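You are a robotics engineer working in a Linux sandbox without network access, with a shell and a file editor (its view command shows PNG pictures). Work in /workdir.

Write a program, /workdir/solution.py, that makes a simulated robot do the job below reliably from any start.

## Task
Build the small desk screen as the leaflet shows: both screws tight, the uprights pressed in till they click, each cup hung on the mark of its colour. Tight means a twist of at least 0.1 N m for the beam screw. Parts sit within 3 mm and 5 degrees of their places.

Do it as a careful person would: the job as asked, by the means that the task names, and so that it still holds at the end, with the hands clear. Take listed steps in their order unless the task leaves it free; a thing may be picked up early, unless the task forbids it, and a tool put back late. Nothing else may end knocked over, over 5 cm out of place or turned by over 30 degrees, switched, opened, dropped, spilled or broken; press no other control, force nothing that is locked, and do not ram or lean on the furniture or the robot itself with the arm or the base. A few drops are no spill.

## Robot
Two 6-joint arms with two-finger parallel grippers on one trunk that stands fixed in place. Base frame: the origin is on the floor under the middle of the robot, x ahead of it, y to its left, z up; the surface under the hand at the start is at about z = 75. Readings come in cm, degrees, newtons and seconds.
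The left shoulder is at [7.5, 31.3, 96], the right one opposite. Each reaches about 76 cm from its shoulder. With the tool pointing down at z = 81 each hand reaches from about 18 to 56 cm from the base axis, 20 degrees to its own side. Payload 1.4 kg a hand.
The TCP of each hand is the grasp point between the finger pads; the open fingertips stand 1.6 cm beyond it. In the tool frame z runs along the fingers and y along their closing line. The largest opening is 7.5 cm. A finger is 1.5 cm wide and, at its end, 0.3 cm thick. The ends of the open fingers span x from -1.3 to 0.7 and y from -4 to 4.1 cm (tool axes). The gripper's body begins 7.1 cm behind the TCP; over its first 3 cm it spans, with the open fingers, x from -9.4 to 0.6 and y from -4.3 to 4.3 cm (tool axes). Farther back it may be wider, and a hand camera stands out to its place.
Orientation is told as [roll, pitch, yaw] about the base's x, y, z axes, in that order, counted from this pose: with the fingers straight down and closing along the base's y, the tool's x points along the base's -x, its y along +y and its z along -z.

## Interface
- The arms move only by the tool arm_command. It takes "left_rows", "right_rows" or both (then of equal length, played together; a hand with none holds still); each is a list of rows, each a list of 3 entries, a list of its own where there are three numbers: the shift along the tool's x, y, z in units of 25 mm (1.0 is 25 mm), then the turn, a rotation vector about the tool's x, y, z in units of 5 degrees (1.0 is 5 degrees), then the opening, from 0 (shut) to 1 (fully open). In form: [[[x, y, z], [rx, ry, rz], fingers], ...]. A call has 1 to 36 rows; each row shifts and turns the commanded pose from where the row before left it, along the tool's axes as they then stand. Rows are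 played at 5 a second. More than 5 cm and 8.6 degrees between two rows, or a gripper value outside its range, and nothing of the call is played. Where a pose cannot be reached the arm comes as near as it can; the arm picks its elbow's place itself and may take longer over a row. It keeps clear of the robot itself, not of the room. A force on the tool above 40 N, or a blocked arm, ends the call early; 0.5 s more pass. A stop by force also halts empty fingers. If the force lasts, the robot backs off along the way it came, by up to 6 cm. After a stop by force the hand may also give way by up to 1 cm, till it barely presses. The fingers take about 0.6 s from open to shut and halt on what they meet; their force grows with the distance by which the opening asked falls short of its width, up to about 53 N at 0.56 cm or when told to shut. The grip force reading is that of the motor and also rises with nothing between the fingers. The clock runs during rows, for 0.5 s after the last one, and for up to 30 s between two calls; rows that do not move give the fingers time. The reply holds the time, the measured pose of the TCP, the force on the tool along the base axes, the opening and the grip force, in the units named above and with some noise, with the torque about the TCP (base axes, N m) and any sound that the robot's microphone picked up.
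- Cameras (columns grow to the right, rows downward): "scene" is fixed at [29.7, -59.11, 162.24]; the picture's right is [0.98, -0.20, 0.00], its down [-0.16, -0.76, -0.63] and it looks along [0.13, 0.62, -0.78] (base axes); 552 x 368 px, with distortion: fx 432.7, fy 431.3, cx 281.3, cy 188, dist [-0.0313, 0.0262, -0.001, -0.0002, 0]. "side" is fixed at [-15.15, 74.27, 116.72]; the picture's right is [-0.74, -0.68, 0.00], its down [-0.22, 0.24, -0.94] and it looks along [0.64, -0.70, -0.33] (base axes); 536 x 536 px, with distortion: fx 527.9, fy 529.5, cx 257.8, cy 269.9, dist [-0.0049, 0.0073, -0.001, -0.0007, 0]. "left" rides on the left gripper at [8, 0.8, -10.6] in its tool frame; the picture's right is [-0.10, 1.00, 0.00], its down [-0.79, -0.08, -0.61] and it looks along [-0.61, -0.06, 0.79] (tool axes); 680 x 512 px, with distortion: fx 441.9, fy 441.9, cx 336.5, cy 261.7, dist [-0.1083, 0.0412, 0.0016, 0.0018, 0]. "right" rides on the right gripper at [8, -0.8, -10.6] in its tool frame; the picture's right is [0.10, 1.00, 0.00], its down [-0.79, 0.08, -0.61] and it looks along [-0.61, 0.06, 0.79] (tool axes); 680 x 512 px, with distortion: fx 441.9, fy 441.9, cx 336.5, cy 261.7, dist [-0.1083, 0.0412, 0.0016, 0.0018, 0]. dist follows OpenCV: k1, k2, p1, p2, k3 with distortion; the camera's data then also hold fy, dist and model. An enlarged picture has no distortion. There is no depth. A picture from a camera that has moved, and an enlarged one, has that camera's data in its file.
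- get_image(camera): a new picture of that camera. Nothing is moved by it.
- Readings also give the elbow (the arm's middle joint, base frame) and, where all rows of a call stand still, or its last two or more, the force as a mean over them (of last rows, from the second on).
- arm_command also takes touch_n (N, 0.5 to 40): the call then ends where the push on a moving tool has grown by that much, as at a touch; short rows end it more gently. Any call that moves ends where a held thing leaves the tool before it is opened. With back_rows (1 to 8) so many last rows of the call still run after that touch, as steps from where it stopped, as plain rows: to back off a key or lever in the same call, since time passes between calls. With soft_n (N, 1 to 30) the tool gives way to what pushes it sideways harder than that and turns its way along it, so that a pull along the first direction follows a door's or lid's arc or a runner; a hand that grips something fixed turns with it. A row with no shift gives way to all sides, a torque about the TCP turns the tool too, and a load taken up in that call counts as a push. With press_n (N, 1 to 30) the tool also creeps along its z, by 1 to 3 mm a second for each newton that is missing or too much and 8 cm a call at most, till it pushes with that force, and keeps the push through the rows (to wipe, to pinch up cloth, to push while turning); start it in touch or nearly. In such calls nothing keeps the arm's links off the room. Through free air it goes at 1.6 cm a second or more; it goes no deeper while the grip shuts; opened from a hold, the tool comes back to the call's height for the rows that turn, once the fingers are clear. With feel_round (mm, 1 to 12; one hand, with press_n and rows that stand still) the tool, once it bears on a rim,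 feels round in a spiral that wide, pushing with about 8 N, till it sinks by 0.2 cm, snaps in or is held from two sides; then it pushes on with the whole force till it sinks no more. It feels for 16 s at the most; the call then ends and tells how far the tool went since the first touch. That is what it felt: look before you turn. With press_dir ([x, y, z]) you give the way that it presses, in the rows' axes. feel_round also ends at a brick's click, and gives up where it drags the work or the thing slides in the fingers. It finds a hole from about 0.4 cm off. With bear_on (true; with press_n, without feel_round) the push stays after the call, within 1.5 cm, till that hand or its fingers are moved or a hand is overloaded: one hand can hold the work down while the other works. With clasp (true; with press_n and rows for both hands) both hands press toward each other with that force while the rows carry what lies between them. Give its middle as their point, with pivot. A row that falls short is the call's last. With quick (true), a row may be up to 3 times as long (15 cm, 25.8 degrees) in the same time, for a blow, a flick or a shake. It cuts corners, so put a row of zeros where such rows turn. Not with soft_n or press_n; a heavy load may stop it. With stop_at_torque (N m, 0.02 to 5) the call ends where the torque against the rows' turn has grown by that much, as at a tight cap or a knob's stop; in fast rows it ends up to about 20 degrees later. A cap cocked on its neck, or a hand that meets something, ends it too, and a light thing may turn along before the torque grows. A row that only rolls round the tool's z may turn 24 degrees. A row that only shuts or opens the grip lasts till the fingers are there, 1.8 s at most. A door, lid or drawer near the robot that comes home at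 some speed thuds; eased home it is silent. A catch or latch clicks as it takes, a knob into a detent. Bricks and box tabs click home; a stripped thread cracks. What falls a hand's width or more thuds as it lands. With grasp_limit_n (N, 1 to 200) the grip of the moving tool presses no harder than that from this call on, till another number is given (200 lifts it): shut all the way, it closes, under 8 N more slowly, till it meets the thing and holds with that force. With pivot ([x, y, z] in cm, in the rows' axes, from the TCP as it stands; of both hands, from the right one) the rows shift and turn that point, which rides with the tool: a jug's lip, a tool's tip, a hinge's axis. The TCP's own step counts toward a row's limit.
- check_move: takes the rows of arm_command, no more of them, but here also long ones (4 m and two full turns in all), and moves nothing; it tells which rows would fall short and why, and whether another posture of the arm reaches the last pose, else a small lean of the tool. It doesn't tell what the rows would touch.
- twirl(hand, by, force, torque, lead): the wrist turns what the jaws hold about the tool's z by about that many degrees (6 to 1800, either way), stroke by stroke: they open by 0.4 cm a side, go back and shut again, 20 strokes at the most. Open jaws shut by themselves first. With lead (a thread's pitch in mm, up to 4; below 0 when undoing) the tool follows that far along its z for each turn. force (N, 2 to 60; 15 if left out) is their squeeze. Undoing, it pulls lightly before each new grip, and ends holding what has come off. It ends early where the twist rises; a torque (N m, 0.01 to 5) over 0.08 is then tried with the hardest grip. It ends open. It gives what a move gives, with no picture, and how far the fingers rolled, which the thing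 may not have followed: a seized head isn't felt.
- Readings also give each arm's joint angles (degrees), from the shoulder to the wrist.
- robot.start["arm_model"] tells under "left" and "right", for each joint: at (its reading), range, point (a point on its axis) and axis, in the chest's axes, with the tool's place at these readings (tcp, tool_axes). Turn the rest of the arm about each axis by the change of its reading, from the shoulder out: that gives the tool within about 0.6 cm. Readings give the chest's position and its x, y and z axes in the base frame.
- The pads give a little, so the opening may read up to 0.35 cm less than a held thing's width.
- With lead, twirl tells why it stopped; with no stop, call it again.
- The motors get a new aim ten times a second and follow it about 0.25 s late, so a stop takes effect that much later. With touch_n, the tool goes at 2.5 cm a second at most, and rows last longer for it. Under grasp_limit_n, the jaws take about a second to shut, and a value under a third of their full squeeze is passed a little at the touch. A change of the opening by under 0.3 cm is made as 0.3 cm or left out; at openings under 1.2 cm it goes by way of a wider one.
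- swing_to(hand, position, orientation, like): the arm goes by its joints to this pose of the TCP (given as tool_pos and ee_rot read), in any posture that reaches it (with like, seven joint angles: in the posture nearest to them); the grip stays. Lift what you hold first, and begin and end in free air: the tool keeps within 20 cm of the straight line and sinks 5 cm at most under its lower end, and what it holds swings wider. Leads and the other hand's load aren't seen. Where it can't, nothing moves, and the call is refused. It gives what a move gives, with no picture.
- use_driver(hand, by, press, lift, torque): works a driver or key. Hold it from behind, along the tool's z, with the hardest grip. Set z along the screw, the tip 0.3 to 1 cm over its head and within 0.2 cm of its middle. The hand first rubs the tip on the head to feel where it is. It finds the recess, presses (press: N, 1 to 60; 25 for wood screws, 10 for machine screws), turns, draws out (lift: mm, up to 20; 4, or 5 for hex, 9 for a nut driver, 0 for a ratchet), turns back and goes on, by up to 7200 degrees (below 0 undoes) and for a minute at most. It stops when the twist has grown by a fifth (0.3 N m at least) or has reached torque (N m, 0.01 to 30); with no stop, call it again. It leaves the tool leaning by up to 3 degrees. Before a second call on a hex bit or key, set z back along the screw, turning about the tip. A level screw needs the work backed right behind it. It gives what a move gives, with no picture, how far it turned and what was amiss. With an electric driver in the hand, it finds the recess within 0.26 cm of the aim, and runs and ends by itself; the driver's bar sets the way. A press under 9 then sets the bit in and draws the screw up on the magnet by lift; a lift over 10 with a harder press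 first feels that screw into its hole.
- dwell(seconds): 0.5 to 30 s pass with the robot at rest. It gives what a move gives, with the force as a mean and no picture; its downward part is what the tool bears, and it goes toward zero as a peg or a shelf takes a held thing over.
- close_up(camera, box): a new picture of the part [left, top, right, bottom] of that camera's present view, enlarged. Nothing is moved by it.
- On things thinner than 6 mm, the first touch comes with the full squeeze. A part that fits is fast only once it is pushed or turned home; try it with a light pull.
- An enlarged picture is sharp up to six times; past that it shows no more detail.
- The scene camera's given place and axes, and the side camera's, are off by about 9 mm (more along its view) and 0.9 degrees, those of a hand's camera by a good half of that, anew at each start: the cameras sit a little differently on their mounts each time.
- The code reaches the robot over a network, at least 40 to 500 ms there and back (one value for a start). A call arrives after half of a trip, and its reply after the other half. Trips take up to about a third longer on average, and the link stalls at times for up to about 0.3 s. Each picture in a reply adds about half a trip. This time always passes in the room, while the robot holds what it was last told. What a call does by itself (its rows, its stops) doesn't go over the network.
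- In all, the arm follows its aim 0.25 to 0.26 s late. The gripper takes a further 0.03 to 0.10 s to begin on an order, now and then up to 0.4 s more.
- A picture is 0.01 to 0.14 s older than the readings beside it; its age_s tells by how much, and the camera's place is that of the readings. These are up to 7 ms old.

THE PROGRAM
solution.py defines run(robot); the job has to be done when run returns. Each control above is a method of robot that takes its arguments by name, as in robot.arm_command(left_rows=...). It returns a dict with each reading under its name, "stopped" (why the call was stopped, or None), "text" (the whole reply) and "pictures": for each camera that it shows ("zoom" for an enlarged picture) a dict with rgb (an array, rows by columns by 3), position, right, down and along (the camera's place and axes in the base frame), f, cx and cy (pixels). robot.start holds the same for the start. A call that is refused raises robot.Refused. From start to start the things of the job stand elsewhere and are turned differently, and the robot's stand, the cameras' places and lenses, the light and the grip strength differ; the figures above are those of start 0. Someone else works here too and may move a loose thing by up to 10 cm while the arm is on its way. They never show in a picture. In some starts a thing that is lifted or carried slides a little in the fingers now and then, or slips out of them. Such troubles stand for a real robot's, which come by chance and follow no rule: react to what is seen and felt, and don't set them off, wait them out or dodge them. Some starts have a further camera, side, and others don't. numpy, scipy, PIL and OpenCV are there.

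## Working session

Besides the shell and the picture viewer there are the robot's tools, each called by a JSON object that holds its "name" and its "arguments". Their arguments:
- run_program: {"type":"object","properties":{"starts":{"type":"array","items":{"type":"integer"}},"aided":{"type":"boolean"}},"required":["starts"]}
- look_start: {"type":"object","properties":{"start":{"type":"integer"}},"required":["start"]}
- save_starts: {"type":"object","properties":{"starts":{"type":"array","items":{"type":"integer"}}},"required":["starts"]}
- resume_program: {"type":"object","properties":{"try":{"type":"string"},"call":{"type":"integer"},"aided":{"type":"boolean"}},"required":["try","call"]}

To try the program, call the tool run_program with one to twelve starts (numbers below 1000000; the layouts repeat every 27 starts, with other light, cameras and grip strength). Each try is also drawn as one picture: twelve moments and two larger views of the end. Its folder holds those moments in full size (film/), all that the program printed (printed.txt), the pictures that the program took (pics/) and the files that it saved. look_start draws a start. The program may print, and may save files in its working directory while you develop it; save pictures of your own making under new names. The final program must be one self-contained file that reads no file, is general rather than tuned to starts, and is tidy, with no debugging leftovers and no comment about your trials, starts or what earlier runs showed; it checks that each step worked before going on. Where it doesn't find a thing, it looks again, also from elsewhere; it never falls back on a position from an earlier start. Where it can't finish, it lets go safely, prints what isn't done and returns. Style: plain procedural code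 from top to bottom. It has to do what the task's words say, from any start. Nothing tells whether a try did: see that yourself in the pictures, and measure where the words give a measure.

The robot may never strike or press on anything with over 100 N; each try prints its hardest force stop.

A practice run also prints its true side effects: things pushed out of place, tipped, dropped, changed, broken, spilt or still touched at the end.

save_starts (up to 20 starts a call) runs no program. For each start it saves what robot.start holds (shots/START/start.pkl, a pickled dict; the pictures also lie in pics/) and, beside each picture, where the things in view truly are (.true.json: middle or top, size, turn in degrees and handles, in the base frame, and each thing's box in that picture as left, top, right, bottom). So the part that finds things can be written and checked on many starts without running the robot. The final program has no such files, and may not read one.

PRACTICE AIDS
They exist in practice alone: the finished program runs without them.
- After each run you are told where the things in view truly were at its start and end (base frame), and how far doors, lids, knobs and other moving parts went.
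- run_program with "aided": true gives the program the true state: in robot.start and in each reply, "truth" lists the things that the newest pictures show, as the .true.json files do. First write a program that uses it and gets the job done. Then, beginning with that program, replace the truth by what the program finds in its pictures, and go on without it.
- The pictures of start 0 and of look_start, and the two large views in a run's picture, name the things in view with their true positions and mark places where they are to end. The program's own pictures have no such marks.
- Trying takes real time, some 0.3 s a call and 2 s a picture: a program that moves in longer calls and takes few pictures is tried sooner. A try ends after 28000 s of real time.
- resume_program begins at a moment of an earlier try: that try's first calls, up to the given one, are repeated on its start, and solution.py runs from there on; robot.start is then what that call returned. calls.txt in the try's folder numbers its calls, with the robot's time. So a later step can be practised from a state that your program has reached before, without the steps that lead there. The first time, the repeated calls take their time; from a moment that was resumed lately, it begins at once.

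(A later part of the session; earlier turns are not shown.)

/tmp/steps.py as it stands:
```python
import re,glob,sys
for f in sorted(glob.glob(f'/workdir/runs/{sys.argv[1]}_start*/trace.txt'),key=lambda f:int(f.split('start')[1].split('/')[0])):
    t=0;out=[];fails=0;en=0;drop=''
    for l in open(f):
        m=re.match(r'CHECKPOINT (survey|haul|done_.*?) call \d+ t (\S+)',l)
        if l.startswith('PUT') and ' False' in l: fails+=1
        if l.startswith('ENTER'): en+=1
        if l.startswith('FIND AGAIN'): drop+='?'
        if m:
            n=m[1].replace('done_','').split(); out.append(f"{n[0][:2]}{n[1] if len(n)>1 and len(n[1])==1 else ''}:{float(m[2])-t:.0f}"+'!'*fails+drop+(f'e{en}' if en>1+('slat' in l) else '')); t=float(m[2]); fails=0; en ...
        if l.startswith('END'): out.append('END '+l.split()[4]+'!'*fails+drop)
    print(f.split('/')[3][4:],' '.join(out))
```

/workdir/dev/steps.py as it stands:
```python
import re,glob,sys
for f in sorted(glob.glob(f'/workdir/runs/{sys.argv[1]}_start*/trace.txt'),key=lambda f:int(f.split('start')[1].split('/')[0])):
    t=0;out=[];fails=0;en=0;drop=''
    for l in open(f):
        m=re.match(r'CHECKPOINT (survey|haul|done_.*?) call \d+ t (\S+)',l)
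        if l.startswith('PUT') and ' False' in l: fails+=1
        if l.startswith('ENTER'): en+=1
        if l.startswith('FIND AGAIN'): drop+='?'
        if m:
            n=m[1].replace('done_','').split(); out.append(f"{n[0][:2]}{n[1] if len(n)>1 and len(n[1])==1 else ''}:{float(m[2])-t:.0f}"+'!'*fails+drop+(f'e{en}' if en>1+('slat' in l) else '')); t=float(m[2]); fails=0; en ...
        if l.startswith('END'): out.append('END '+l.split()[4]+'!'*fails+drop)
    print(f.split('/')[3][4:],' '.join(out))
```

{"name": "run_program", "arguments": {"starts": [7,38,13,19,27,28,30,33,35,36,37,39], "aided": true}}

```text
start 7: the program ran to its end; ended at 2801 s after 1581 calls; force stops 1, the hardest at 40 N; side effects: none; picture: runs/040_start7/film.png
truly, at the start (base frame, cm): screen foot middle [61.5, 7.0, 77.4], turned -90.0 degrees; round spacer middle [73.5, 24.2, 76.5], turned 179.0 degrees; round spacer middle [72.2, 41.3, 76.5], turned -168.0 degrees; short beam middle [43.4, -13.0, 76.2], turned -88.0 degrees; felt slat middle [37.9, 30.7, 77.8], turned -92.0 degrees; felt slat middle [41.7, 30.5, 77.8], turned -92.0 degrees; felt slat middle [34.1, 30.8, 77.8], turned -92.0 degrees; top rail middle [28.7, -10.3, 75.7], turned -109.0 degrees; pen cup middle [51.3, -13.9, 79.4], turned -88.0 degrees; clip cup middle [51.2, -20.9, 77.7], turned -92.0 degrees; note cup middle [52.8, -32.0, 78.4], turned -116.0 degrees; beam screw middle [48.8, 31.4, 77.2], turned -175.0 degrees; grooved upright middle [51.0, 41.2, 84.5], turned -85.0 degrees; beam screw middle [49.2, 27.4, 77.2], turned -175.0 degrees; grooved upright middle [51.5, 35.2, 84.5], turned -85.0 degrees; slat rest middle [37.9, 30.7, 76.0], turned -92.0 degrees
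truly, at the end (base frame, cm): screen foot middle [39.8, 1.4, 77.4], turned -138.0 degrees; round spacer middle [32.4, -5.3, 77.3], turned 53.0 degrees; round spacer middle [47.3, 8.1, 77.3], turned 64.0 degrees; short beam middle [39.8, 1.4, 80.0], turned 42.0 degrees; felt slat middle [39.8, 1.4, 84.1], turned -138.0 degrees; felt slat middle [39.8, 1.4, 88.5], turned -137.0 degrees; felt slat middle [39.7, 1.3, 92.9], turned 42.0 degrees; top rail middle [39.8, 1.4, 96.1], turned -137.0 degrees; pen cup middle [45.6, -32.0, 77.4], turned -179.0 degrees; clip cup middle [51.4, -20.6, 77.7], turned -94.0 degrees; note cup middle [52.9, -32.0, 78.4], turned -115.0 degrees; beam screw middle [32.4, -5.3, 80.4], turned -147.0 degrees; grooved upright middle [27.1, -10.2, 87.9], turned 43.0 degrees; beam screw middle [47.2, 8.1, 80.4], turned 65.0 degrees; grooved upright middle [52.5, 13.0, 87.9], turned -138.0 degrees; slat rest middle [37.8, 30.7, 76.0], turned -92.0 degrees
Not done: pen, clip, note

start 38: the program ran to its end; ended at 2708 s after 1675 calls; force stops 0; side effects: none; picture: runs/040_start38/film.png
truly, at the start (base frame, cm): screen foot middle [61.5, 7.0, 77.4], turned -90.0 degrees; round spacer middle [64.5, 29.2, 76.5], turned -155.0 degrees; round spacer middle [70.2, 38.6, 76.5], turned 154.0 degrees; short beam middle [42.8, -12.4, 76.2], turned -88.0 degrees; felt slat middle [34.8, 26.5, 77.8], turned -98.0 degrees; felt slat middle [38.5, 26.0, 77.8], turned -98.0 degrees; felt slat middle [31.0, 27.0, 77.8], turned -98.0 degrees; top rail middle [27.8, -12.6, 75.7], turned -93.0 degrees; pen cup middle [51.5, -11.2, 79.4], turned -85.0 degrees; clip cup middle [51.1, -21.3, 77.7], turned -76.0 degrees;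 note cup middle [52.6, -30.2, 78.4], turned -98.0 degrees; beam screw middle [48.5, 31.4, 77.2], turned 176.0 degrees; grooved upright middle [52.3, 40.7, 84.5], turned -94.0 degrees; beam screw middle [48.2, 27.4, 77.2], turned 176.0 degrees; grooved upright middle [51.8, 34.7, 84.5], turned -94.0 degrees; slat rest middle [34.8, 26.5, 76.0], turned -98.0 degrees
truly, at the end (base frame, cm): screen foot middle [38.4, 2.0, 77.4], turned -133.0 degrees; round spacer middle [45.3, 9.2, 77.3], turned 64.0 degrees; round spacer middle [31.6, -5.3, 77.3], turned 1.0 degrees; short beam middle [38.4, 2.0, 80.0], turned -133.0 degrees; felt slat middle [38.5, 2.1, 84.1], turned -133.0 degrees; felt slat middle [38.5, 2.0, 88.5], turned -133.0 degrees; felt slat middle [38.5, 2.0, 92.9], turned 47.0 degrees; top rail middle [38.4, 2.1, 96.1], turned -133.0 degrees; pen cup middle [44.2, 11.0, 92.7], turned -133.0 degrees; clip cup middle [37.1, 3.3, 94.5], turned -133.0 degrees; note cup middle [30.2, -4.5, 93.7], turned -133.0 degrees; beam screw middle [31.5, -5.3, 80.4], turned 71.0 degrees; grooved upright middle [26.7, -10.6, 87.9], turned 48.0 degrees; beam screw middle [45.3, 9.3, 80.4], turned 74.0 degrees; grooved upright middle [50.1, 14.6, 87.9], turned -133.0 degrees; slat rest middle [34.8, 26.5, 76.0], turned -98.0 degrees
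The desk screen is built.

start 13: the program ran to its end; ended at 2766 s after 1660 calls; force stops 0; side effects: none; picture: runs/040_start13/film.png
truly, at the start (base frame, cm): screen foot middle [61.5, 7.0, 77.4], turned -90.0 degrees; round spacer middle [74.1, 32.4, 76.5], turned 169.0 degrees; round spacer middle [64.5, 40.9, 76.5], turned 165.0 degrees; short beam middle [40.5, -15.9, 76.2], turned -88.0 degrees; felt slat middle [31.2, 27.5, 77.8], turned -78.0 degrees; felt slat middle [34.9, 28.2, 77.8], turned -78.0 degrees; felt slat middle [27.5, 26.7, 77.8], turned -78.0 degrees; top rail middle [32.3, -11.0, 75.7], turned -84.0 degrees; pen cup middle [49.0, -11.3, 79.4], turned -91.0 degrees; clip cup middle [50.2, -21.1, 77.7], turned -98.0 degrees; note cup middle [49.9, -30.6, 78.4], turned -83.0 degrees; beam screw middle [49.0, 35.4, 77.2], turned 176.0 degrees; grooved upright middle [52.6, 44.7, 84.5], turned -94.0 degrees; beam screw middle [48.7, 31.4, 77.2], turned 176.0 degrees; grooved upright middle [52.2, 38.7, 84.5], turned -94.0 degrees; slat rest middle [31.2, 27.5, 76.0], turned -78.0 degrees
truly, at the end (base frame, cm): screen foot middle [38.3, 2.0, 77.4], turned -138.0 degrees; round spacer middle [45.7, 8.6, 77.3], turned 52.0 degrees; round spacer middle [30.8, -4.7, 77.3], turned -8.0 degrees; short beam middle [38.3, 2.0, 80.0], turned -138.0 degrees; felt slat middle [38.3, 2.0, 84.1], turned -138.0 degrees; felt slat middle [38.2, 1.9, 88.5], turned -138.0 degrees; felt slat middle [38.2, 1.9, 92.9], turned 42.0 degrees; top rail middle [38.3, 2.1, 96.1], turned -138.0 degrees; pen cup middle [44.9, 10.4, 92.7], turned -138.0 degrees; clip cup middle [37.2, 3.4, 94.5], turned -138.0 degrees; note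 cup middle [29.5, -3.7, 93.7], turned -138.0 degrees; grooved upright middle [25.4, -9.4, 88.0], turned 42.0 degrees; grooved upright middle [51.1, 13.5, 87.9], turned -138.0 degrees; slat rest middle [31.1, 27.4, 76.0], turned -78.0 degrees; fittings block middle [50.6, 38.6, 76.1], turned -93.0 degrees
The desk screen is built.

start 19: the program ran to its end; ended at 2705 s after 1741 calls; force stops 0; side effects: none; picture: runs/040_start19/film.png
truly, at the start (base frame, cm): screen foot middle [61.9, 6.3, 77.4], turned -89.0 degrees; round spacer middle [65.4, 29.1, 76.5], turned 168.0 degrees; round spacer middle [72.6, 40.0, 76.5], turned 164.0 degrees; short beam middle [43.4, -9.4, 76.2], turned -89.0 degrees; felt slat middle [32.5, 26.2, 77.8], turned -89.0 degrees; felt slat middle [36.3, 26.3, 77.8], turned -89.0 degrees; felt slat middle [28.7, 26.1, 77.8], turned -89.0 degrees; top rail middle [32.8, -13.0, 75.7], turned -105.0 degrees; pen cup middle [50.7, -10.7, 79.4], turned -89.0 degrees; clip cup middle [51.5, -21.4, 77.7], turned -105.0 degrees; note cup middle [53.5, -30.9, 78.4], turned -108.0 degrees; beam screw middle [50.4, 31.2, 77.2], turned -172.0 degrees; grooved upright middle [52.1, 41.0, 84.5], turned -82.0 degrees; beam screw middle [51.0, 27.2, 77.2], turned -172.0 degrees; grooved upright middle [52.9, 35.1, 84.5], turned -82.0 degrees; slat rest middle [32.5, 26.2, 76.0], turned -89.0 degrees
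truly, at the end (base frame, cm): screen foot middle [38.9, 2.9, 77.4], turned -139.0 degrees; round spacer middle [46.5, 9.5, 77.3], turned 95.0 degrees; round spacer middle [31.4, -3.7, 77.3], turned 91.0 degrees; short beam middle [38.9, 2.9, 80.0], turned 41.0 degrees; felt slat middle [39.0, 2.9, 84.1], turned 41.0 degrees; felt slat middle [39.0, 2.9, 88.5], turned 41.0 degrees; felt slat middle [39.0, 2.9, 92.9], turned -139.0 degrees; top rail middle [38.9, 3.0, 96.1], turned -139.0 degrees; pen cup middle [45.7, 11.2, 92.7], turned -139.0 degrees; clip cup middle [37.8, 4.4, 94.5], turned -139.0 degrees; note cup middle [30.0, -2.6, 93.7], turned -139.0 degrees; beam screw middle [31.3, -3.7, 80.4], turned 52.0 degrees; grooved upright middle [25.9, -8.3, 87.9], turned 41.0 degrees; beam screw middle [46.5, 9.4, 80.4], turned 66.0 degrees; grooved upright middle [52.0, 14.1, 87.9], turned 41.0 degrees; slat rest middle [32.5, 26.2, 76.0], turned -88.0 degrees
The desk screen is built.

start 27: the program ran to its end; ended at 3151 s after 1785 calls; force stops 0; side effects: none; picture: runs/040_start27/film.png
truly, at the start (base frame, cm): screen foot middle [61.5, 7.0, 77.4], turned -90.0 degrees; round spacer middle [72.6, 31.4, 76.5], turned -164.0 degrees; round spacer middle [63.0, 36.4, 76.5], turned -167.0 degrees; short beam middle [42.4, -13.1, 76.2], turned -84.0 degrees; felt slat middle [34.7, 29.9, 77.8], turned -92.0 degrees; felt slat middle [38.5, 29.8, 77.8], turned -92.0 degrees; felt slat middle [30.9, 30.0, 77.8], turned -92.0 degrees; top rail middle [33.5, -12.7, 75.7], turned -92.0 degrees; pen cup middle [53.1, -14.9, 79.4], turned -84.0 degrees; clip cup middle [52.9, -22.1, 77.7], turned -92.0 degrees; note cup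 middle [52.6, -33.1, 78.4], turned -83.0 degrees; grooved upright middle [53.8, 41.5, 84.5], turned -98.0 degrees; grooved upright middle [53.0, 35.5, 84.5], turned -98.0 degrees; slat rest middle [34.7, 29.9, 76.0], turned -92.0 degrees; fittings block middle [51.5, 35.5, 76.1], turned -98.0 degrees
truly, at the end (base frame, cm): screen foot middle [38.6, 3.1, 77.4], turned -131.0 degrees; round spacer middle [32.1, -4.5, 77.3], turned 59.0 degrees; round spacer middle [45.1, 10.6, 77.3], turned 38.0 degrees; short beam middle [38.5, 3.0, 80.0], turned -130.0 degrees; felt slat middle [38.6, 3.1, 84.1], turned 49.0 degrees; felt slat middle [38.5, 2.9, 88.5], turned -130.0 degrees; felt slat middle [38.5, 3.0, 92.9], turned -130.0 degrees; top rail middle [38.5, 3.2, 96.1], turned -130.0 degrees; pen cup middle [44.0, 12.3, 92.7], turned -130.0 degrees; clip cup middle [37.2, 4.4, 94.5], turned -130.0 degrees; note cup middle [30.5, -3.8, 93.7], turned -130.0 degrees; grooved upright middle [27.3, -10.1, 87.9], turned 50.0 degrees; grooved upright middle [49.7, 16.1, 87.9], turned -131.0 degrees; slat rest middle [34.7, 29.9, 76.0], turned -91.0 degrees; fittings block middle [51.4, 35.5, 76.1], turned -98.0 degrees
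The desk screen is built.

start 28: the program ran to its end; ended at 3052 s after 1915 calls; force stops 1, the hardest at 40 N; side effects: none; picture: runs/040_start28/film.png
truly, at the start (base frame, cm): screen foot middle [61.5, 7.0, 77.4], turned -90.0 degrees; round spacer middle [72.4, 26.9, 76.5], turned -145.0 degrees; round spacer middle [61.0, 28.6, 76.5], turned -175.0 degrees; short beam middle [40.6, -14.1, 76.2], turned -87.0 degrees; felt slat middle [33.6, 26.3, 77.8], turned -98.0 degrees; felt slat middle [37.4, 25.8, 77.8], turned -98.0 degrees; felt slat middle [29.8, 26.8, 77.8], turned -98.0 degrees; top rail middle [30.8, -11.2, 75.7], turned -103.0 degrees; pen cup middle [49.2, -10.2, 79.4], turned -74.0 degrees; clip cup middle [49.7, -20.4, 77.7], turned -70.0 degrees; note cup middle [53.5, -29.9, 78.4], turned -74.0 degrees; grooved upright middle [51.9, 35.5, 84.5], turned -91.0 degrees; beam screw middle [48.8, 22.0, 77.2], turned 179.0 degrees; grooved upright middle [51.8, 29.5, 84.5], turned -91.0 degrees; slat rest middle [33.6, 26.3, 76.0], turned -98.0 degrees; fittings block middle [50.3, 29.3, 76.1], turned -91.0 degrees
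truly, at the end (base frame, cm): screen foot middle [39.1, 1.5, 77.4], turned -133.0 degrees; round spacer middle [32.3, -5.9, 77.3], turned 70.0 degrees; round spacer middle [45.9, 8.8, 77.3], turned 60.0 degrees; short beam middle [39.0, 1.6, 80.0], turned -133.0 degrees; felt slat middle [39.0, 1.5, 84.1], turned -133.0 degrees; felt slat middle [39.0, 1.5, 88.5], turned -133.0 degrees; felt slat middle [39.0, 1.5, 92.9], turned -133.0 degrees; top rail middle [39.1, 1.5, 96.1], turned -133.0 degrees; pen cup middle [44.9, 10.5, 92.7], turned -133.0 degrees; clip cup middle [37.8, 2.8, 94.5], turned -133.0 degrees; note cup middle [30.7, -5.1, 93.7], turned -133.0 degrees; grooved upright middle [27.3, -11.0, 87.9], turned 48.0 degrees; beam screw middle [45.9, 8.9, 80.4], turned 75.0 degrees; grooved upright middle [50.7, 14.2, 87.9], turned -133.0 degrees; slat rest middle [33.6, 26.3, 76.0], turned -98.0 degrees; fittings block middle [48.8, 30.6, 76.1], turned -99.0 degrees
The desk screen is built.

start 30: the program ran to its end; ended at 2928 s after 1849 calls; force stops 0; side effects: none; picture: runs/040_start30/film.png
truly, at the start (base frame, cm): screen foot middle [61.5, 7.0, 77.4], turned -90.0 degrees; round spacer middle [63.5, 29.6, 76.5], turned 176.0 degrees; round spacer middle [70.5, 43.7, 76.5], turned -171.0 degrees; short beam middle [42.0, -13.3, 76.2], turned -84.0 degrees; felt slat middle [31.5, 28.3, 77.8], turned -91.0 degrees; felt slat middle [35.3, 28.2, 77.8], turned -91.0 degrees; felt slat middle [27.7, 28.4, 77.8], turned -91.0 degrees; top rail middle [29.0, -10.8, 75.7], turned -72.0 degrees; pen cup middle [54.5, -15.0, 79.4], turned -96.0 degrees; clip cup middle [52.4, -22.6, 77.7], turned -96.0 degrees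; note cup middle [53.6, -36.0, 78.4], turned -95.0 degrees; beam screw middle [48.4, 30.1, 77.2], turned -177.0 degrees; grooved upright middle [50.9, 39.8, 84.5], turned -87.0 degrees; beam screw middle [48.6, 26.1, 77.2], turned -177.0 degrees; grooved upright middle [51.2, 33.8, 84.5], turned -87.0 degrees; slat rest middle [31.5, 28.3, 76.0], turned -91.0 degrees
truly, at the end (base frame, cm): screen foot middle [38.4, 2.7, 77.4], turned -133.0 degrees; round spacer middle [45.3, 10.0, 77.3], turned 47.0 degrees; round spacer middle [31.6, -4.7, 77.3], turned 58.0 degrees; short beam middle [38.4, 2.7, 80.0], turned -133.0 degrees; felt slat middle [38.5, 2.8, 84.1], turned 47.0 degrees; felt slat middle [38.3, 2.7, 88.5], turned 47.0 degrees; felt slat middle [38.4, 2.8, 92.9], turned 47.0 degrees; top rail middle [38.4, 2.7, 96.1], turned -133.0 degrees; pen cup middle [31.5, 15.3, 78.3], turned -85.0 degrees; clip cup middle [52.4, -22.6, 77.7], turned -96.0 degrees; note cup middle [53.6, -36.0, 78.4], turned -95.0 degrees; beam screw middle [31.6, -4.6, 80.4], turned 58.0 degrees; grooved upright middle [26.7, -9.9, 87.9], turned 47.0 degrees; beam screw middle [45.3, 9.9, 80.4], turned 65.0 degrees; grooved upright middle [50.2, 15.3, 87.9], turned -133.0 degrees; slat rest middle [31.7, 28.3, 76.0], turned -90.0 degrees
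Not done: pen, clip, note

start 33: the program ran to its end; ended at 2906 s after 1807 calls; force stops 0; side effects: none; picture: runs/040_start33/film.png
truly, at the start (base frame, cm): screen foot middle [61.5, 7.0, 77.4], turned -90.0 degrees; round spacer middle [68.9, 31.1, 76.5], turned 177.0 degrees; round spacer middle [67.5, 44.7, 76.5], turned 146.0 degrees; short beam middle [42.4, -12.0, 76.2], turned -87.0 degrees; felt slat middle [34.3, 27.6, 77.8], turned -109.0 degrees; felt slat middle [37.9, 26.4, 77.8], turned -109.0 degrees; felt slat middle [30.6, 28.8, 77.8], turned -109.0 degrees; top rail middle [27.6, -10.6, 75.7], turned -75.0 degrees; pen cup middle [51.2, -13.7, 79.4], turned -81.0 degrees; clip cup middle [54.7, -26.7, 77.7], turned -89.0 degrees; note cup middle [54.4, -36.3, 78.4], turned -102.0 degrees; beam screw middle [48.5, 34.5, 77.2], turned 177.0 degrees; grooved upright middle [52.0, 43.8, 84.5], turned -93.0 degrees; grooved upright middle [51.7, 37.9, 84.5], turned -93.0 degrees; slat rest middle [34.3, 27.6, 76.0], turned -109.0 degrees; fittings block middle [50.2, 37.7, 76.1], turned -93.0 degrees
truly, at the end (base frame, cm): screen foot middle [39.0, 2.5, 77.4], turned -133.0 degrees; round spacer middle [32.3, -4.9, 77.3], turned 16.0 degrees; round spacer middle [45.8, 9.9, 77.3], turned 52.0 degrees; short beam middle [39.0, 2.6, 80.0], turned 47.0 degrees; felt slat middle [39.1, 2.6, 84.1], turned -133.0 degrees; felt slat middle [39.0, 2.5, 88.5], turned 47.0 degrees; felt slat middle [39.0, 2.5, 92.9], turned -133.0 degrees; top rail middle [39.0, 2.7, 96.1], turned -133.0 degrees; pen cup middle [44.8, 11.6, 92.7], turned -133.0 degrees; clip cup middle [37.7, 3.9, 94.5], turned -133.0 degrees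; note cup middle [30.8, -3.9, 93.7], turned -133.0 degrees; grooved upright middle [27.4, -10.1, 87.9], turned 48.0 degrees; grooved upright middle [50.6, 15.3, 87.9], turned -133.0 degrees; slat rest middle [34.2, 27.6, 76.0], turned -108.0 degrees; fittings block middle [50.1, 37.7, 76.1], turned -93.0 degrees; cross screwdriver middle [62.5, -28.5, 76.5], turned -89.0 degrees
The desk screen is built.

start 35: the program ran to its end; ended at 3401 s after 1825 calls; force stops 1, the hardest at 40 N; side effects: none; picture: runs/040_start35/film.png
truly, at the start (base frame, cm): screen foot middle [61.5, 7.0, 77.4], turned -90.0 degrees; round spacer middle [62.2, 32.3, 76.5], turned 158.0 degrees; round spacer middle [67.6, 44.8, 76.5], turned 157.0 degrees; short beam middle [42.1, -9.9, 76.2], turned -95.0 degrees; felt slat middle [35.3, 30.0, 77.8], turned -82.0 degrees; felt slat middle [39.1, 30.5, 77.8], turned -82.0 degrees; felt slat middle [31.5, 29.4, 77.8], turned -82.0 degrees; top rail middle [32.8, -17.3, 75.7], turned -84.0 degrees; pen cup middle [51.3, -13.6, 79.4], turned -94.0 degrees; clip cup middle [51.4, -22.8, 77.7], turned -89.0 degrees; note cup middle [53.6, -34.5, 78.4], turned -97.0 degrees; grooved upright middle [51.4, 42.4, 84.5], turned -87.0 degrees; grooved upright middle [51.7, 36.4, 84.5], turned -87.0 degrees; slat rest middle [35.3, 30.0, 76.0], turned -82.0 degrees; fittings block middle [50.3, 36.1, 76.1], turned -87.0 degrees; cross screwdriver middle [62.0, -27.9, 76.5], turned -84.0 degrees
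truly, at the end (base frame, cm): screen foot middle [39.9, 2.6, 77.4], turned -138.0 degrees; round spacer middle [32.5, -4.2, 77.3], turned 114.0 degrees; round spacer middle [47.3, 9.3, 77.3], turned 64.0 degrees; short beam middle [40.0, 2.6, 80.0], turned 42.0 degrees; felt slat middle [40.0, 2.6, 84.1], turned -138.0 degrees; felt slat middle [39.9, 2.5, 88.5], turned -138.0 degrees; felt slat middle [39.9, 2.5, 92.9], turned 42.0 degrees; top rail middle [40.0, 2.7, 96.1], turned -137.0 degrees; pen cup middle [46.6, 11.1, 92.7], turned -137.0 degrees; clip cup middle [38.9, 4.1, 94.5], turned -137.0 degrees; note cup middle [31.3, -3.2, 93.7], turned -138.0 degrees; grooved upright middle [27.3, -9.0, 88.0], turned 43.0 degrees; grooved upright middle [52.7, 14.2, 87.9], turned -138.0 degrees; slat rest middle [35.3, 30.0, 76.0], turned -82.0 degrees; fittings block middle [50.2, 36.1, 76.1], turned -86.0 degrees; cross screwdriver middle [62.0, -27.9, 76.5], turned -84.0 degrees
The desk screen is built.

start 36: the program ran to its end; ended at 2824 s after 1721 calls; force stops 0; side effects: none; picture: runs/040_start36/film.png
truly, at the start (base frame, cm): screen foot middle [62.0, 8.5, 77.4], turned -90.0 degrees; round spacer middle [63.3, 30.6, 76.5], turned -169.0 degrees; round spacer middle [51.3, 44.0, 76.5], turned 169.0 degrees; short beam middle [41.6, -20.5, 76.2], turned -87.0 degrees; felt slat middle [31.8, 26.8, 77.8], turned -111.0 degrees; felt slat middle [35.4, 25.4, 77.8], turned -111.0 degrees; felt slat middle [28.3, 28.1, 77.8], turned -111.0 degrees; top rail middle [33.2, -20.3, 75.7], turned -86.0 degrees; pen cup middle [51.7, -8.7, 79.4], turned -99.0 degrees; clip cup middle [52.3, -17.8, 77.7], turned -103.0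 degrees; note cup middle [50.8, -35.4, 78.4], turned -93.0 degrees; beam screw middle [49.2, 26.8, 77.2], turned -180.0 degrees; grooved upright middle [52.1, 36.3, 84.5], turned -90.0 degrees; beam screw middle [49.2, 22.8, 77.2], turned -180.0 degrees; grooved upright middle [52.2, 30.3, 84.5], turned -90.0 degrees; slat rest middle [31.8, 26.8, 76.0], turned -111.0 degrees
truly, at the end (base frame, cm): screen foot middle [38.4, 2.5, 77.4], turned -135.0 degrees; round spacer middle [45.4, 9.5, 77.3], turned 93.0 degrees; round spacer middle [31.3, -4.6, 77.3], turned 23.0 degrees; short beam middle [38.4, 2.4, 80.0], turned 45.0 degrees; felt slat middle [38.5, 2.5, 84.1], turned -135.0 degrees; felt slat middle [38.4, 2.3, 88.5], turned 45.0 degrees; felt slat middle [38.3, 2.3, 92.9], turned 45.0 degrees; top rail middle [38.5, 2.4, 96.1], turned -135.0 degrees; pen cup middle [44.5, 11.0, 92.7], turned -135.0 degrees; clip cup middle [37.2, 3.8, 94.5], turned -135.0 degrees; note cup middle [29.9, -3.8, 93.7], turned -136.0 degrees; beam screw middle [31.3, -4.6, 80.4], turned 69.0 degrees; grooved upright middle [26.2, -9.7, 87.9], turned 45.0 degrees; beam screw middle [45.5, 9.5, 80.4], turned 65.0 degrees; grooved upright middle [50.6, 14.5, 87.9], turned -136.0 degrees; slat rest middle [31.8, 26.8, 76.0], turned -111.0 degrees
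The desk screen is built.

start 37: the program ran to its end; ended at 3308 s after 1750 calls; force stops 0; side effects: none; picture: runs/040_start37/film.png
truly, at the start (base frame, cm): screen foot middle [61.5, 12.0, 77.4], turned -90.0 degrees; round spacer middle [70.0, 36.5, 76.5], turned -168.0 degrees; round spacer middle [59.8, 42.7, 76.5], turned -166.0 degrees; short beam middle [42.2, -10.3, 76.2], turned -84.0 degrees; felt slat middle [28.7, 28.5, 77.8], turned -91.0 degrees; felt slat middle [32.5, 28.4, 77.8], turned -91.0 degrees; felt slat middle [24.9, 28.6, 77.8], turned -91.0 degrees; top rail middle [29.6, -9.2, 75.7], turned -98.0 degrees; pen cup middle [51.4, -7.8, 79.4], turned -93.0 degrees; clip cup middle [51.9, -15.7, 77.7], turned -92.0 degrees; note cup middle [51.4, -25.3, 78.4], turned -98.0 degrees; grooved upright middle [52.2, 42.0, 84.5], turned -93.0 degrees; grooved upright middle [51.8, 36.0, 84.5], turned -93.0 degrees; slat rest middle [28.7, 28.5, 76.0], turned -91.0 degrees; fittings block middle [50.3, 35.8, 76.1], turned -93.0 degrees; cross screwdriver middle [59.8, -22.8, 76.5], turned -83.0 degrees
truly, at the end (base frame, cm): screen foot middle [37.6, 3.4, 77.4], turned -133.0 degrees; round spacer middle [44.3, 10.7, 77.3], turned -165.0 degrees; round spacer middle [30.9, -3.9, 77.3], turned 138.0 degrees; short beam middle [37.6, 3.5, 80.0], turned 48.0 degrees; felt slat middle [37.7, 3.5, 84.1], turned 48.0 degrees; felt slat middle [37.6, 3.4, 88.5], turned 48.0 degrees; felt slat middle [37.6, 3.4, 92.9], turned -132.0 degrees; top rail middle [37.7, 3.5, 96.1], turned -132.0 degrees; pen cup middle [43.5, 12.5, 92.8], turned -132.0 degrees; clip cup middle [36.4, 4.8, 94.5], turned -132.0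 degrees; note cup middle [29.4, -3.2, 93.7], turned -132.0 degrees; grooved upright middle [26.0, -9.2, 87.9], turned 48.0 degrees; grooved upright middle [49.2, 16.2, 88.0], turned -132.0 degrees; slat rest middle [28.6, 28.5, 76.0], turned -92.0 degrees; fittings block middle [49.7, 36.0, 76.1], turned -97.0 degrees
The desk screen is built.

start 39: the program ran to its end; ended at 2812 s after 1792 calls; force stops 0; side effects: none; picture: runs/040_start39/film.png
truly, at the start (base frame, cm): screen foot middle [61.6, 5.2, 77.4], turned -91.0 degrees; round spacer middle [66.7, 27.7, 76.5], turned 164.0 degrees; round spacer middle [73.8, 41.6, 76.5], turned 163.0 degrees; short beam middle [42.0, -12.8, 76.2], turned -83.0 degrees; felt slat middle [37.2, 30.4, 77.8], turned -84.0 degrees; felt slat middle [40.9, 30.8, 77.8], turned -84.0 degrees; felt slat middle [33.4, 30.0, 77.8], turned -84.0 degrees; top rail middle [27.0, -11.4, 75.7], turned -96.0 degrees; pen cup middle [51.4, -14.1, 79.4], turned -92.0 degrees; clip cup middle [53.0, -22.3, 77.7], turned -90.0 degrees; note cup middle [53.8, -35.0, 78.4], turned -99.0 degrees; beam screw middle [49.0, 29.6, 77.2], turned -180.0 degrees; grooved upright middle [51.9, 39.1, 84.5], turned -90.0 degrees; beam screw middle [49.0, 25.6, 77.2], turned -180.0 degrees; grooved upright middle [51.9, 33.1, 84.5], turned -90.0 degrees; slat rest middle [37.2, 30.4, 76.0], turned -84.0 degrees
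truly, at the end (base frame, cm): screen foot middle [38.7, 2.3, 77.4], turned -145.0 degrees; round spacer middle [46.9, 8.0, 77.3], turned 17.0 degrees; round spacer middle [30.5, -3.4, 77.3], turned 29.0 degrees; short beam middle [38.6, 2.3, 80.0], turned 35.0 degrees; felt slat middle [38.6, 2.3, 84.1], turned -145.0 degrees; felt slat middle [38.6, 2.2, 88.5], turned 35.0 degrees; felt slat middle [38.6, 2.2, 92.9], turned -145.0 degrees; top rail middle [38.6, 2.4, 96.1], turned -145.0 degrees; pen cup middle [46.2, 9.9, 92.7], turned -145.0 degrees; clip cup middle [37.6, 3.8, 94.5], turned -145.0 degrees; note cup middle [29.2, -2.4, 93.7], turned -145.0 degrees; beam screw middle [30.5, -3.4, 80.4], turned 45.0 degrees; grooved upright middle [24.6, -7.6, 87.9], turned 36.0 degrees; beam screw middle [46.9, 8.1, 80.4], turned 62.0 degrees; grooved upright middle [52.7, 12.2, 88.0], turned -145.0 degrees; slat rest middle [37.1, 30.4, 76.0], turned -85.0 degrees
The desk screen is built.
```

```bash
cd /workdir/dev; python3 steps.py 040; cat tv; for s in 7 28 35; do echo "-- $s"; grep -an "STOPPED" /workdir/runs/040_start$s/trace.txt | grep -av "left the tool" | cut -c1-150; done; grep -a "DROPPED\|BEAM DOUBT\|SQUARED\|FOUND" /workdir/runs/040_*/trace.txt | cut -c15-130
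```

```text
start7 su:55 ha:352 sp1:140 sp2:111 be:115 sc1:426 sc2:494 up1:117 up2:125 br:204 be:182 te:177 ra:117 END 2799.60!?
start13 su:75 ha:316 sp1:119 sp2:142!? be:99 sc1:411 sc2:390 up1:98 up2:122 br:189 be:162 te:163 ra:111 pe:135 cl:110 no:114 END 2765.10
start19 su:49 ha:360 sp1:110 sp2:103 be:101 sc1:397 sc2:407 up1:117 up2:103 br:175 be:176 te:159 ra:100 pe:91 cl:147!? no:103 END 2704.80
start27 su:63 ha:320 sp1:129 sp2:114 be:113 sc1:463 sc2:514 up1:120 up2:147 br:198 be:197 te:220 ra:126 pe:145 cl:120 no:150 END 3149.50
start28 su:57 ha:343 sp1:116 sp2:119 be:112 sc1:478! sc2:433 up1:115 up2:113 br:308!e6 be:178 te:130 ra:166e2 pe:126 cl:133 no:116 END 3050.90
start30 su:55 ha:352 sp1:104 sp2:165!? be:112 sc1:435 sc2:518 up1:108 up2:126 br:205 be:186 te:247!e5 ra:106 END 2927.70!!!!!!?
start33 su:58 ha:286 sp1:123 sp2:100 be:105 sc1:408 sc2:418 up1:127 up2:114 br:205 be:189 te:273!e4 ra:101 pe:120 cl:162 no:108 END 2905.60
start35 su:70 ha:341 sp1:114 sp2:114 be:108 sc1:527 sc2:598 up1:130 up2:144 br:217 be:244! te:194 ra:128 pe:202 cl:129 no:130 END 3399.70
start36 su:53 ha:388 sp1:99 sp2:97 be:88 sc1:411! sc2:404 up1:109 up2:118 br:194 be:174 te:168 ra:105 pe:153!? cl:145 no:110 END 2823.80
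start37 su:130 ha:378 sp1:136 sp2:123 be:110 sc1:473 sc2:503 up1:104 up2:155 br:211 be:201 te:222 ra:140 pe:135 cl:146 no:130 END 3306.30
start38 su:54 ha:284 sp1:106 sp2:100 be:109 sc1:381 sc2:426 up1:105 up2:113 br:179 be:166 te:176 ra:105 pe:168 cl:114 no:114 END 2707.40
start39 su:55 ha:320 sp1:116 sp2:123 be:91 sc1:407 sc2:382 up1:106 up2:116 br:184 be:176 te:284!e7 ra:111 pe:112 cl:115 no:106 END 2811.30
#!/bin/bash
# compact trace view: tv NNN[_startS] [extra grep -v]
grep -hv "follow\|SHOW\|pulse${2:+\\|$2}" /workdir/runs/$1*/trace.txt | sed 's/ sd .*//' | awk '/settle/{n++; last=$0; next} {if(n){print last, n; n=0} print}' | cut -c1-${W:-170}
-- 7
1513:STOPPED left stopped in row 5 (left hand): the force on the tool passed its limit at 40 N (the readings are from after the stop); the commanded p
-- 28
1101:STOPPED left stopped in row 9 (left hand): the force on the tool passed its limit at 40 N (the readings are from after the stop); the commanded p
-- 35
427:STOPPED right stopped in row 6 (right hand): the arm was blocked; the commanded pose is now the measured one
1675:STOPPED left stopped in row 5 (left hand): the force on the tool passed its limit at 40 N (the readings are from after the stop); the commanded p
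040_start13/trace.txt:FOUND spacer 2 True [64.93 40.46 75.05] 1.39 ((foot [0.22 -0.30 0.03] -0.23 0) (rail [0.17 -0.
040_start19/trace.txt:FOUND clip True [50.75 -21.77 74.95] 0.31 ((foot [-0.68 -0.34 0.01] -0.36 0) (rail [-0.72 -0.3
040_start30/trace.txt:FOUND spacer 2 True [71.01 44.28 75.00] 0.83 ((foot [0.70 0.38 -0.00] 0.15 0) (pen [0.89 0.37 
040_start30/trace.txt:FOUND pen True [36.63 16.11 78.41] 90.04 ((foot [0.78 0.32 0.05] 0.38 0) (clip [1.02 0.43 -0.0
040_start36/trace.txt:FOUND pen True [42.24 -28.29 75.03] 0.11 ((foot [-1.10 -0.37 0.04] -0.04 0) (rail [-1.12 -0.32
040_start7/trace.txt:DROPPED pen 0.00 [51.07 -21.33 85.92] ({'name': 'screen foot', 'centre': [39.8, 1.4, 77.4], 'si
040_start7/trace.txt:FOUND pen False
```

```bash
cd /workdir/dev; n=$(grep -an "===== pen" /workdir/runs/040_start7/trace.txt | cut -d: -f1); tail -n +$n /workdir/runs/040_start7/trace.txt | grep -av "pulse\|settle\|  track\|   follow\|REPLY\|likely\|  way\|margin" | cut -c1-190 | head -70
```

```text
===== pen
  grasp left pen appeal 5.50 8.00 8.00 at [0.00 -1.34 8.20] lean 50.00 4.60 elbow (111.01 104.52)
  grasp right pen appeal 2.27 6.16 5.27 at [0.00 -3.21 8.20] lean 40.00 0.28 elbow (62.30 51.82)
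  travel left [-52.02 52.57 66.97 14.74 -21.51 -16.93] corners 4
  SHOW 1508 left 1 t 2637.00
  is there pen 0.97
  SHOW 1510 left 1 t 2640.00
  is there pen 0.98
  gripped pen 4.55 4.60 [0.01 -0.07 -0.04 -0.37 0.66 0.18]
  SHOW 1525 left 1 t 2661.40
  in hand pen [0.02 0.10 -0.04 1.31 -0.33 0.23] 4.55
  travel left [-18.41 3.98 109.17 23.26 -21.40 -18.77] corners 4
STOPPED left stopped in row 8 (left hand): the held thing left the tool; the commanded pose is now the measured one
DROPPED pen 0.00 [51.07 -21.33 85.92] ({'name': 'screen foot', 'centre': [39.8, 1.4, 77.4], 'size': [34.0, 10.0, 4.8], 'yaw': -138.0, 'tilt': 0, 'foot_top_z': [75.0, 79.8]} {'name': 'round s
CHECKPOINT dropped_pen call 1527 t 2670.90 cpu 241.85
FIND AGAIN pen [51.05 -21.36 85.92]
  viewpoint right [51.05 -21.36 77.00] 30 [41.98 -37.68 102.79] 0.58 0.89
  travel right [-30.56 40.59 97.25 61.02 51.72 -66.08] corners 2
   discover pen [44.14 -28.49] 164.57 0.00 108 share 0.48 colour 0.17 False 11.55 merit 0.32
   discover pen [44.21 -29.72] 124.40 0.00 174 share 0.48 colour 0.01 True 13.86 merit 0.24
   discover pen [50.91 -28.61] -83.89 90.00 86 share 0.55 colour 0.21 False 4.14 merit 0.39
   discover pen [50.55 -26.07] -69.43 90.00 88 share 0.35 colour 0.27 False 0.35 merit 0.27
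   discover pen [50.79 -30.61] -104.61 90.00 106 share 0.37 colour 0.40 False 2.19 merit 0.33
   discover pen [46.26 -35.18] 98.43 90.00 78 share 0.42 colour 0.35 False 1.72 merit 0.36
   discover pen [51.26 -28.20] 10.34 90.00 58 share 0.44 colour 0.37 False 9.61 merit 0.38
   discover pen [46.45 -21.20] 79.15 90.00 108 share 0.39 colour 0.02 False 4.53 merit 0.20
   discover pen [43.03 -35.80] -78.30 90.00 54 share 0.53 colour 0.12 False 10.86 merit 0.33
   discover pen [45.79 -27.56] -105.43 0.00 160 share 0.40 colour 0.00 False 6.85 merit 0.20
   discover pen [44.85 -25.91] -15.43 0.00 153 share 0.39 colour 0.00 True 8.37 merit 0.19
   discover pen [43.20 -26.85] 74.57 0.00 123 share 0.35 colour 0.05 False 18.94 merit 0.19
  SHOW 1533 right 1 t 2681.60
  viewpoint right [51.05 -21.36 77.00] 30 [36.22 -35.56 105.72] 1.77 0.89
  travel right [-31.30 31.26 100.63 68.73 41.02 -51.08] corners 2
   discover pen [43.25 -31.40] 179.78 0.00 88 share 0.37 colour 0.99 False 3.21 merit 0.37
   discover pen [43.08 -31.34] 14.75 0.00 103 share 0.37 colour 0.99 False 2.66 merit 0.37
   discover pen [43.90 -27.51] -5.50 0.00 191 share 0.29 colour 0.00 True 9.83 merit 0.14
   discover pen [44.12 -26.53] 10.60 90.00 90 share 0.41 colour 1.00 False 2.71 merit 0.41
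   discover pen [46.20 -26.01] -4.29 90.00 95 share 0.43 colour 0.99 False 3.70 merit 0.43
   discover pen [45.26 -26.11] -84.09 90.00 83 share 0.60 colour 0.05 True 0.45 merit 0.33
   discover pen [47.10 -25.77] -95.92 90.00 76 share 0.47 colour 0.29 True 7.24 merit 0.37
   discover pen [42.15 -35.89] 69.68 90.00 100 share 0.28 colour 0.04 True 3.11 merit 0.15
   discover pen [46.01 -35.13] -87.71 90.00 106 share 0.43 colour 0.27 True 5.94 merit 0.33
   discover pen [42.50 -26.56] 98.57 90.00 75 share 0.61 colour 1.00 False 2.32 merit 0.61
   discover pen [41.77 -27.76] 139.70 90.00 113 share 0.41 colour 0.75 True 5.65 merit 0.41
   discover pen [44.59 -30.07] -90.22 0.00 117 share 0.36 colour 0.00 True 8.91 merit 0.18
   discover pen [43.26 -28.72] -0.22 0.00 179 share 0.39 colour 0.00 True 18.55 merit 0.20
   discover pen [41.91 -30.06] 89.78 0.00 79 share 0.52 colour 0.99 False 5.80 merit 0.52
  SHOW 1536 right 1 t 2687.20
  viewpoint right [51.05 -21.36 77.00] 30 [44.58 -49.74 102.14] 0.73 1.00
  travel right [-39.83 62.56 62.41 77.71 65.86 -53.08] corners 2
   discover pen [44.43 -32.89] 172.44 0.00 153 share 0.55 colour 0.54 True 4.20 merit 0.55
   discover pen [43.65 -28.48] 3.10 90.00 162 share 0.46 colour 0.40 True 11.30 merit 0.42
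   discover pen [43.85 -25.96] 0.04 90.00 148 share 0.45 colour 0.49 True 6.01 merit 0.45
   discover pen [44.49 -23.99] -5.12 90.00 149 share 0.37 colour 0.45 True 6.00 merit 0.35
   discover pen [50.60 -29.01] -176.53 90.00 154 share 0.50 colour 0.52 True 2.61 merit 0.50
   discover pen [45.74 -24.65] -93.48 90.00 175 share 0.31 colour 0.09 True 6.38 merit 0.19
   discover pen [42.87 -35.17] 76.29 90.00 123 share 0.36 colour 0.71 True 3.23 merit 0.36
   discover pen [38.01 -29.54] 174.29 90.00 147 share 0.32 colour 0.68 True 2.01 merit 0.32
   discover pen [42.26 -26.99] 113.46 90.00 200 share 0.34 colour 0.57 True 5.17 merit 0.34
   discover pen [42.64 -25.11] 106.74 90.00 162 share 0.35 colour 0.55 True 0.47 merit 0.35
   discover pen [45.94 -31.74] -97.56 0.00 169 share 0.42 colour 0.01 True 6.83 merit 0.22
   discover pen [44.79 -30.24] -7.56 0.00 152 share 0.33 colour 0.02 True 5.26 merit 0.17
   discover pen [43.28 -31.39] 82.44 0.00 194 share 0.28 colour 0.01 True 17.11 merit 0.14
  SHOW 1539 right 1 t 2694.20
  viewpoint left [58.00 5.00 77.00] 30 [48.08 2.51 116.66] -0.98 0.67
  travel left [-46.26 42.44 42.85 81.89 26.66 -105.70] corners 3
   discover pen [44.51 -26.54] 1.27 0.00 112 share 0.39 colour 0.88 True 2.71 merit 0.39
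   discover pen [44.09 -26.01] 3.19 90.00 100 share 0.51 colour 0.67 True 3.27 merit 0.51
   discover pen [44.74 -38.03] -174.71 90.00 99 share 0.36 colour 0.86 True 5.27 merit 0.36
   discover pen [44.64 -35.42] -176.35 90.00 67 share 0.47 colour 0.59 True 14.02 merit 0.47
```

```bash
cd /workdir/dev; ./mg 040_start7 3 500 1525 1533 1536 1539; cp /tmp/g.png /tmp/g7.png; n=$(grep -an "===== pen" /workdir/runs/040_start30/trace.txt | cut -d: -f1); tail -n +$n /workdir/runs/040_start30/trace.txt | grep -av "pulse\|settle\|  track\|   follow\|REPLY\|likely\|  way\|margin\|discover\|viewpoint" | cut -c1-190 | head -60; grep -a "pen" /workdir/runs/040_start30/trace.txt | grep -a "stopover\|gripped\|is there" | head; grep -a "DROPPED" /workdir/runs/040_start7/trace.txt | grep -o "{'name': 'pen cup[^}]*}"
```

```text
===== pen
  grasp left pen appeal -92.18 -28.09 8.00 at [0.00 -1.34 8.20] lean 40.00 4.60 elbow (106.40 99.29)
  grasp right pen appeal -4.00 4.89 1.50 at [0.00 -3.21 8.20] lean 40.00 0.28 elbow (52.38 39.51)
  stopover pen [41.12 -21.23 75.00] -165.10 appeal 6.00 8.00 6.00 cost 0.21 2500
  grasp left pen appeal -92.18 -28.09 8.00 at [0.00 -1.34 8.20] lean 40.00 4.60 elbow (54.24 48.24)
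  grasp right pen appeal 8.00 8.00 8.00 at [0.00 -1.34 8.20] lean 0.00 4.60 elbow (102.61 98.17)
  travel left [35.00 0.00 105.00 65.00 0.00 0.00] corners 2
  travel right [3.09 17.82 110.00 56.56 -0.61 -61.34] corners 2
  SHOW 1741 right 1 t 2732.10
  is there pen 0.96
  SHOW 1743 right 1 t 2734.70
  is there pen 0.94
  gripped pen 4.56 4.60 [0.11 -0.01 -0.04 0.10 -0.68 -0.38]
  SHOW 1751 right 1 t 2747.00
  in hand pen [-0.05 0.05 -0.06 -0.75 0.13 -0.43] 4.56
  travel right [9.05 26.70 99.39 58.28 -1.31 -87.30] corners 2
  SHOW 1754 right 1 t 2751.40
  SHOW 1759 right 1 t 2760.30
  is there pen 0.89
  grasp left pen appeal 6.00 8.00 8.00 at [0.00 -1.34 8.20] lean 40.00 4.60 elbow (106.41 99.30)
  grasp right pen appeal 2.65 6.15 8.00 at [0.00 -3.21 8.20] lean 50.00 0.28 elbow (74.44 67.06)
  travel right [-35.00 0.00 105.00 65.00 0.00 0.00] corners 2
  travel left [-52.63 57.60 44.29 40.88 -15.35 -16.42] corners 3
  SHOW 1765 left 1 t 2781.00
  is there pen 0.87
  SHOW 1767 left 1 t 2784.10
  is there pen 0.92
  gripped pen 4.56 4.60 [-0.10 0.05 0.08 0.04 -0.09 0.04]
  SHOW 1781 left 1 t 2803.30
  in hand pen [0.07 -0.11 0.03 -0.04 -0.13 0.04] 4.56
  travel left [-18.91 3.07 106.17 34.15 -16.00 -17.66] corners 7
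  travel right [20.39 48.55 86.25 -5.97 59.96 -96.56] corners 2
  SLIPPED left pen 0.69 8.31 0.96 [0.01 -0.41 -0.59 -2.18 -0.24 0.43]
  SHOW 1788 left 2 t 2832.50
  watch left pen (0.89 0.91 0.96) [-0.22 -3.00 1.53 -2.88 -0.20 1.02] sd [0.11 0.11 0.12 0.24 0.22 0.27]
  SHOW 1790 right 1 t 2832.50
  watch right pen (0.94 0.98 0.00) [-0.22 -3.00 1.53 -2.85 -0.20 1.02] sd [0.11 0.11 0.12 0.24 0.22 0.27]
CHECKPOINT entered_pen call 1791 t 2836.90 cpu 270.37
LOWER [0.56 -2.71 -1.49 -5.45 -1.74 0.63]
  SHOW 1793 left 2 t 2840.20
  watch left pen (0.90 0.93 0.96) [0.35 -2.78 -1.54 -5.29 -1.61 0.99] sd [0.03 0.05 0.02 0.16 0.13 0.18]
  SHOW 1795 right 2 t 2840.20
  watch right pen (0.86 0.84 0.00) [0.36 -2.79 -1.54 -5.25 -1.61 1.00] sd [0.03 0.06 0.03 0.17 0.14 0.18]
  SHOW 1800 left 2 t 2847.00
  watch left pen (0.87 0.91 0.96) [1.32 -3.04 -1.73 -6.55 -2.03 0.16] sd [0.03 0.05 0.02 0.15 0.13 0.18]
  SHOW 1802 right 2 t 2847.00
  watch right pen (0.91 0.87 0.00) [1.32 -3.03 -1.74 -6.55 -2.04 0.12] sd [0.03 0.05 0.03 0.15 0.13 0.18]
  SHOW 1804 left 2 t 2847.00
  watch left pen (0.85 0.89 0.95) [1.32 -3.06 -1.74 -6.60 -2.03 0.15] sd [0.03 0.05 0.02 0.15 0.13 0.17]
  SHOW 1806 right 2 t 2847.00
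  watch right pen (0.93 0.87 0.00) [1.32 -3.05 -1.75 -6.60 -2.03 0.13] sd [0.03 0.05 0.03 0.15 0.13 0.18]
  SHOW 1808 left 2 t 2847.00
  watch left pen (0.88 0.93 0.96) [1.31 -3.07 -1.75 -6.60 -2.02 0.16] sd [0.03 0.05 0.02 0.15 0.13 0.17]
  SHOW 1810 right 2 t 2847.00
  watch right pen (0.93 0.87 0.00) [1.31 -3.06 -1.75 -6.60 -2.03 0.14] sd [0.03 0.05 0.03 0.16 0.13 0.17]
  SHOW 1812 left 2 t 2847.00
  watch left pen (0.87 0.89 0.94) [1.31 -3.07 -1.76 -6.60 -2.02 0.16] sd [0.03 0.05 0.02 0.15 0.13 0.17]
  SHOW 1814 right 2 t 2847.00
  watch right pen (0.93 0.91 0.00) [1.30 -3.06 -1.76 -6.59 -2.02 0.15] sd [0.03 0.05 0.03 0.15 0.13 0.18]
  travel right [-35.00 0.00 105.00 65.00 0.00 0.00] corners 2
  stopover pen [36.95 -25.32 75.00] -144.18 appeal 6.00 7.00 6.00 cost 0.71 2500
  is there pen 0.97
  is there pen 0.95
  gripped pen 4.56 4.60 [-0.01 0.06 -0.01 0.28 0.15 -0.32]
  is there pen 0.95
  stopover pen [41.12 -21.23 75.00] -165.10 appeal 6.00 8.00 6.00 cost 0.21 2500
  is there pen 0.96
  is there pen 0.94
  gripped pen 4.56 4.60 [0.11 -0.01 -0.04 0.10 -0.68 -0.38]
  is there pen 0.89
{'name': 'pen cup', 'centre': [45.6, -32.0, 77.4], 'size': [4.6, 6.7, 8.9], 'yaw': -179.0, 'tilt': 72, 'foot_top_z': [72.9, 81.9]}
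```

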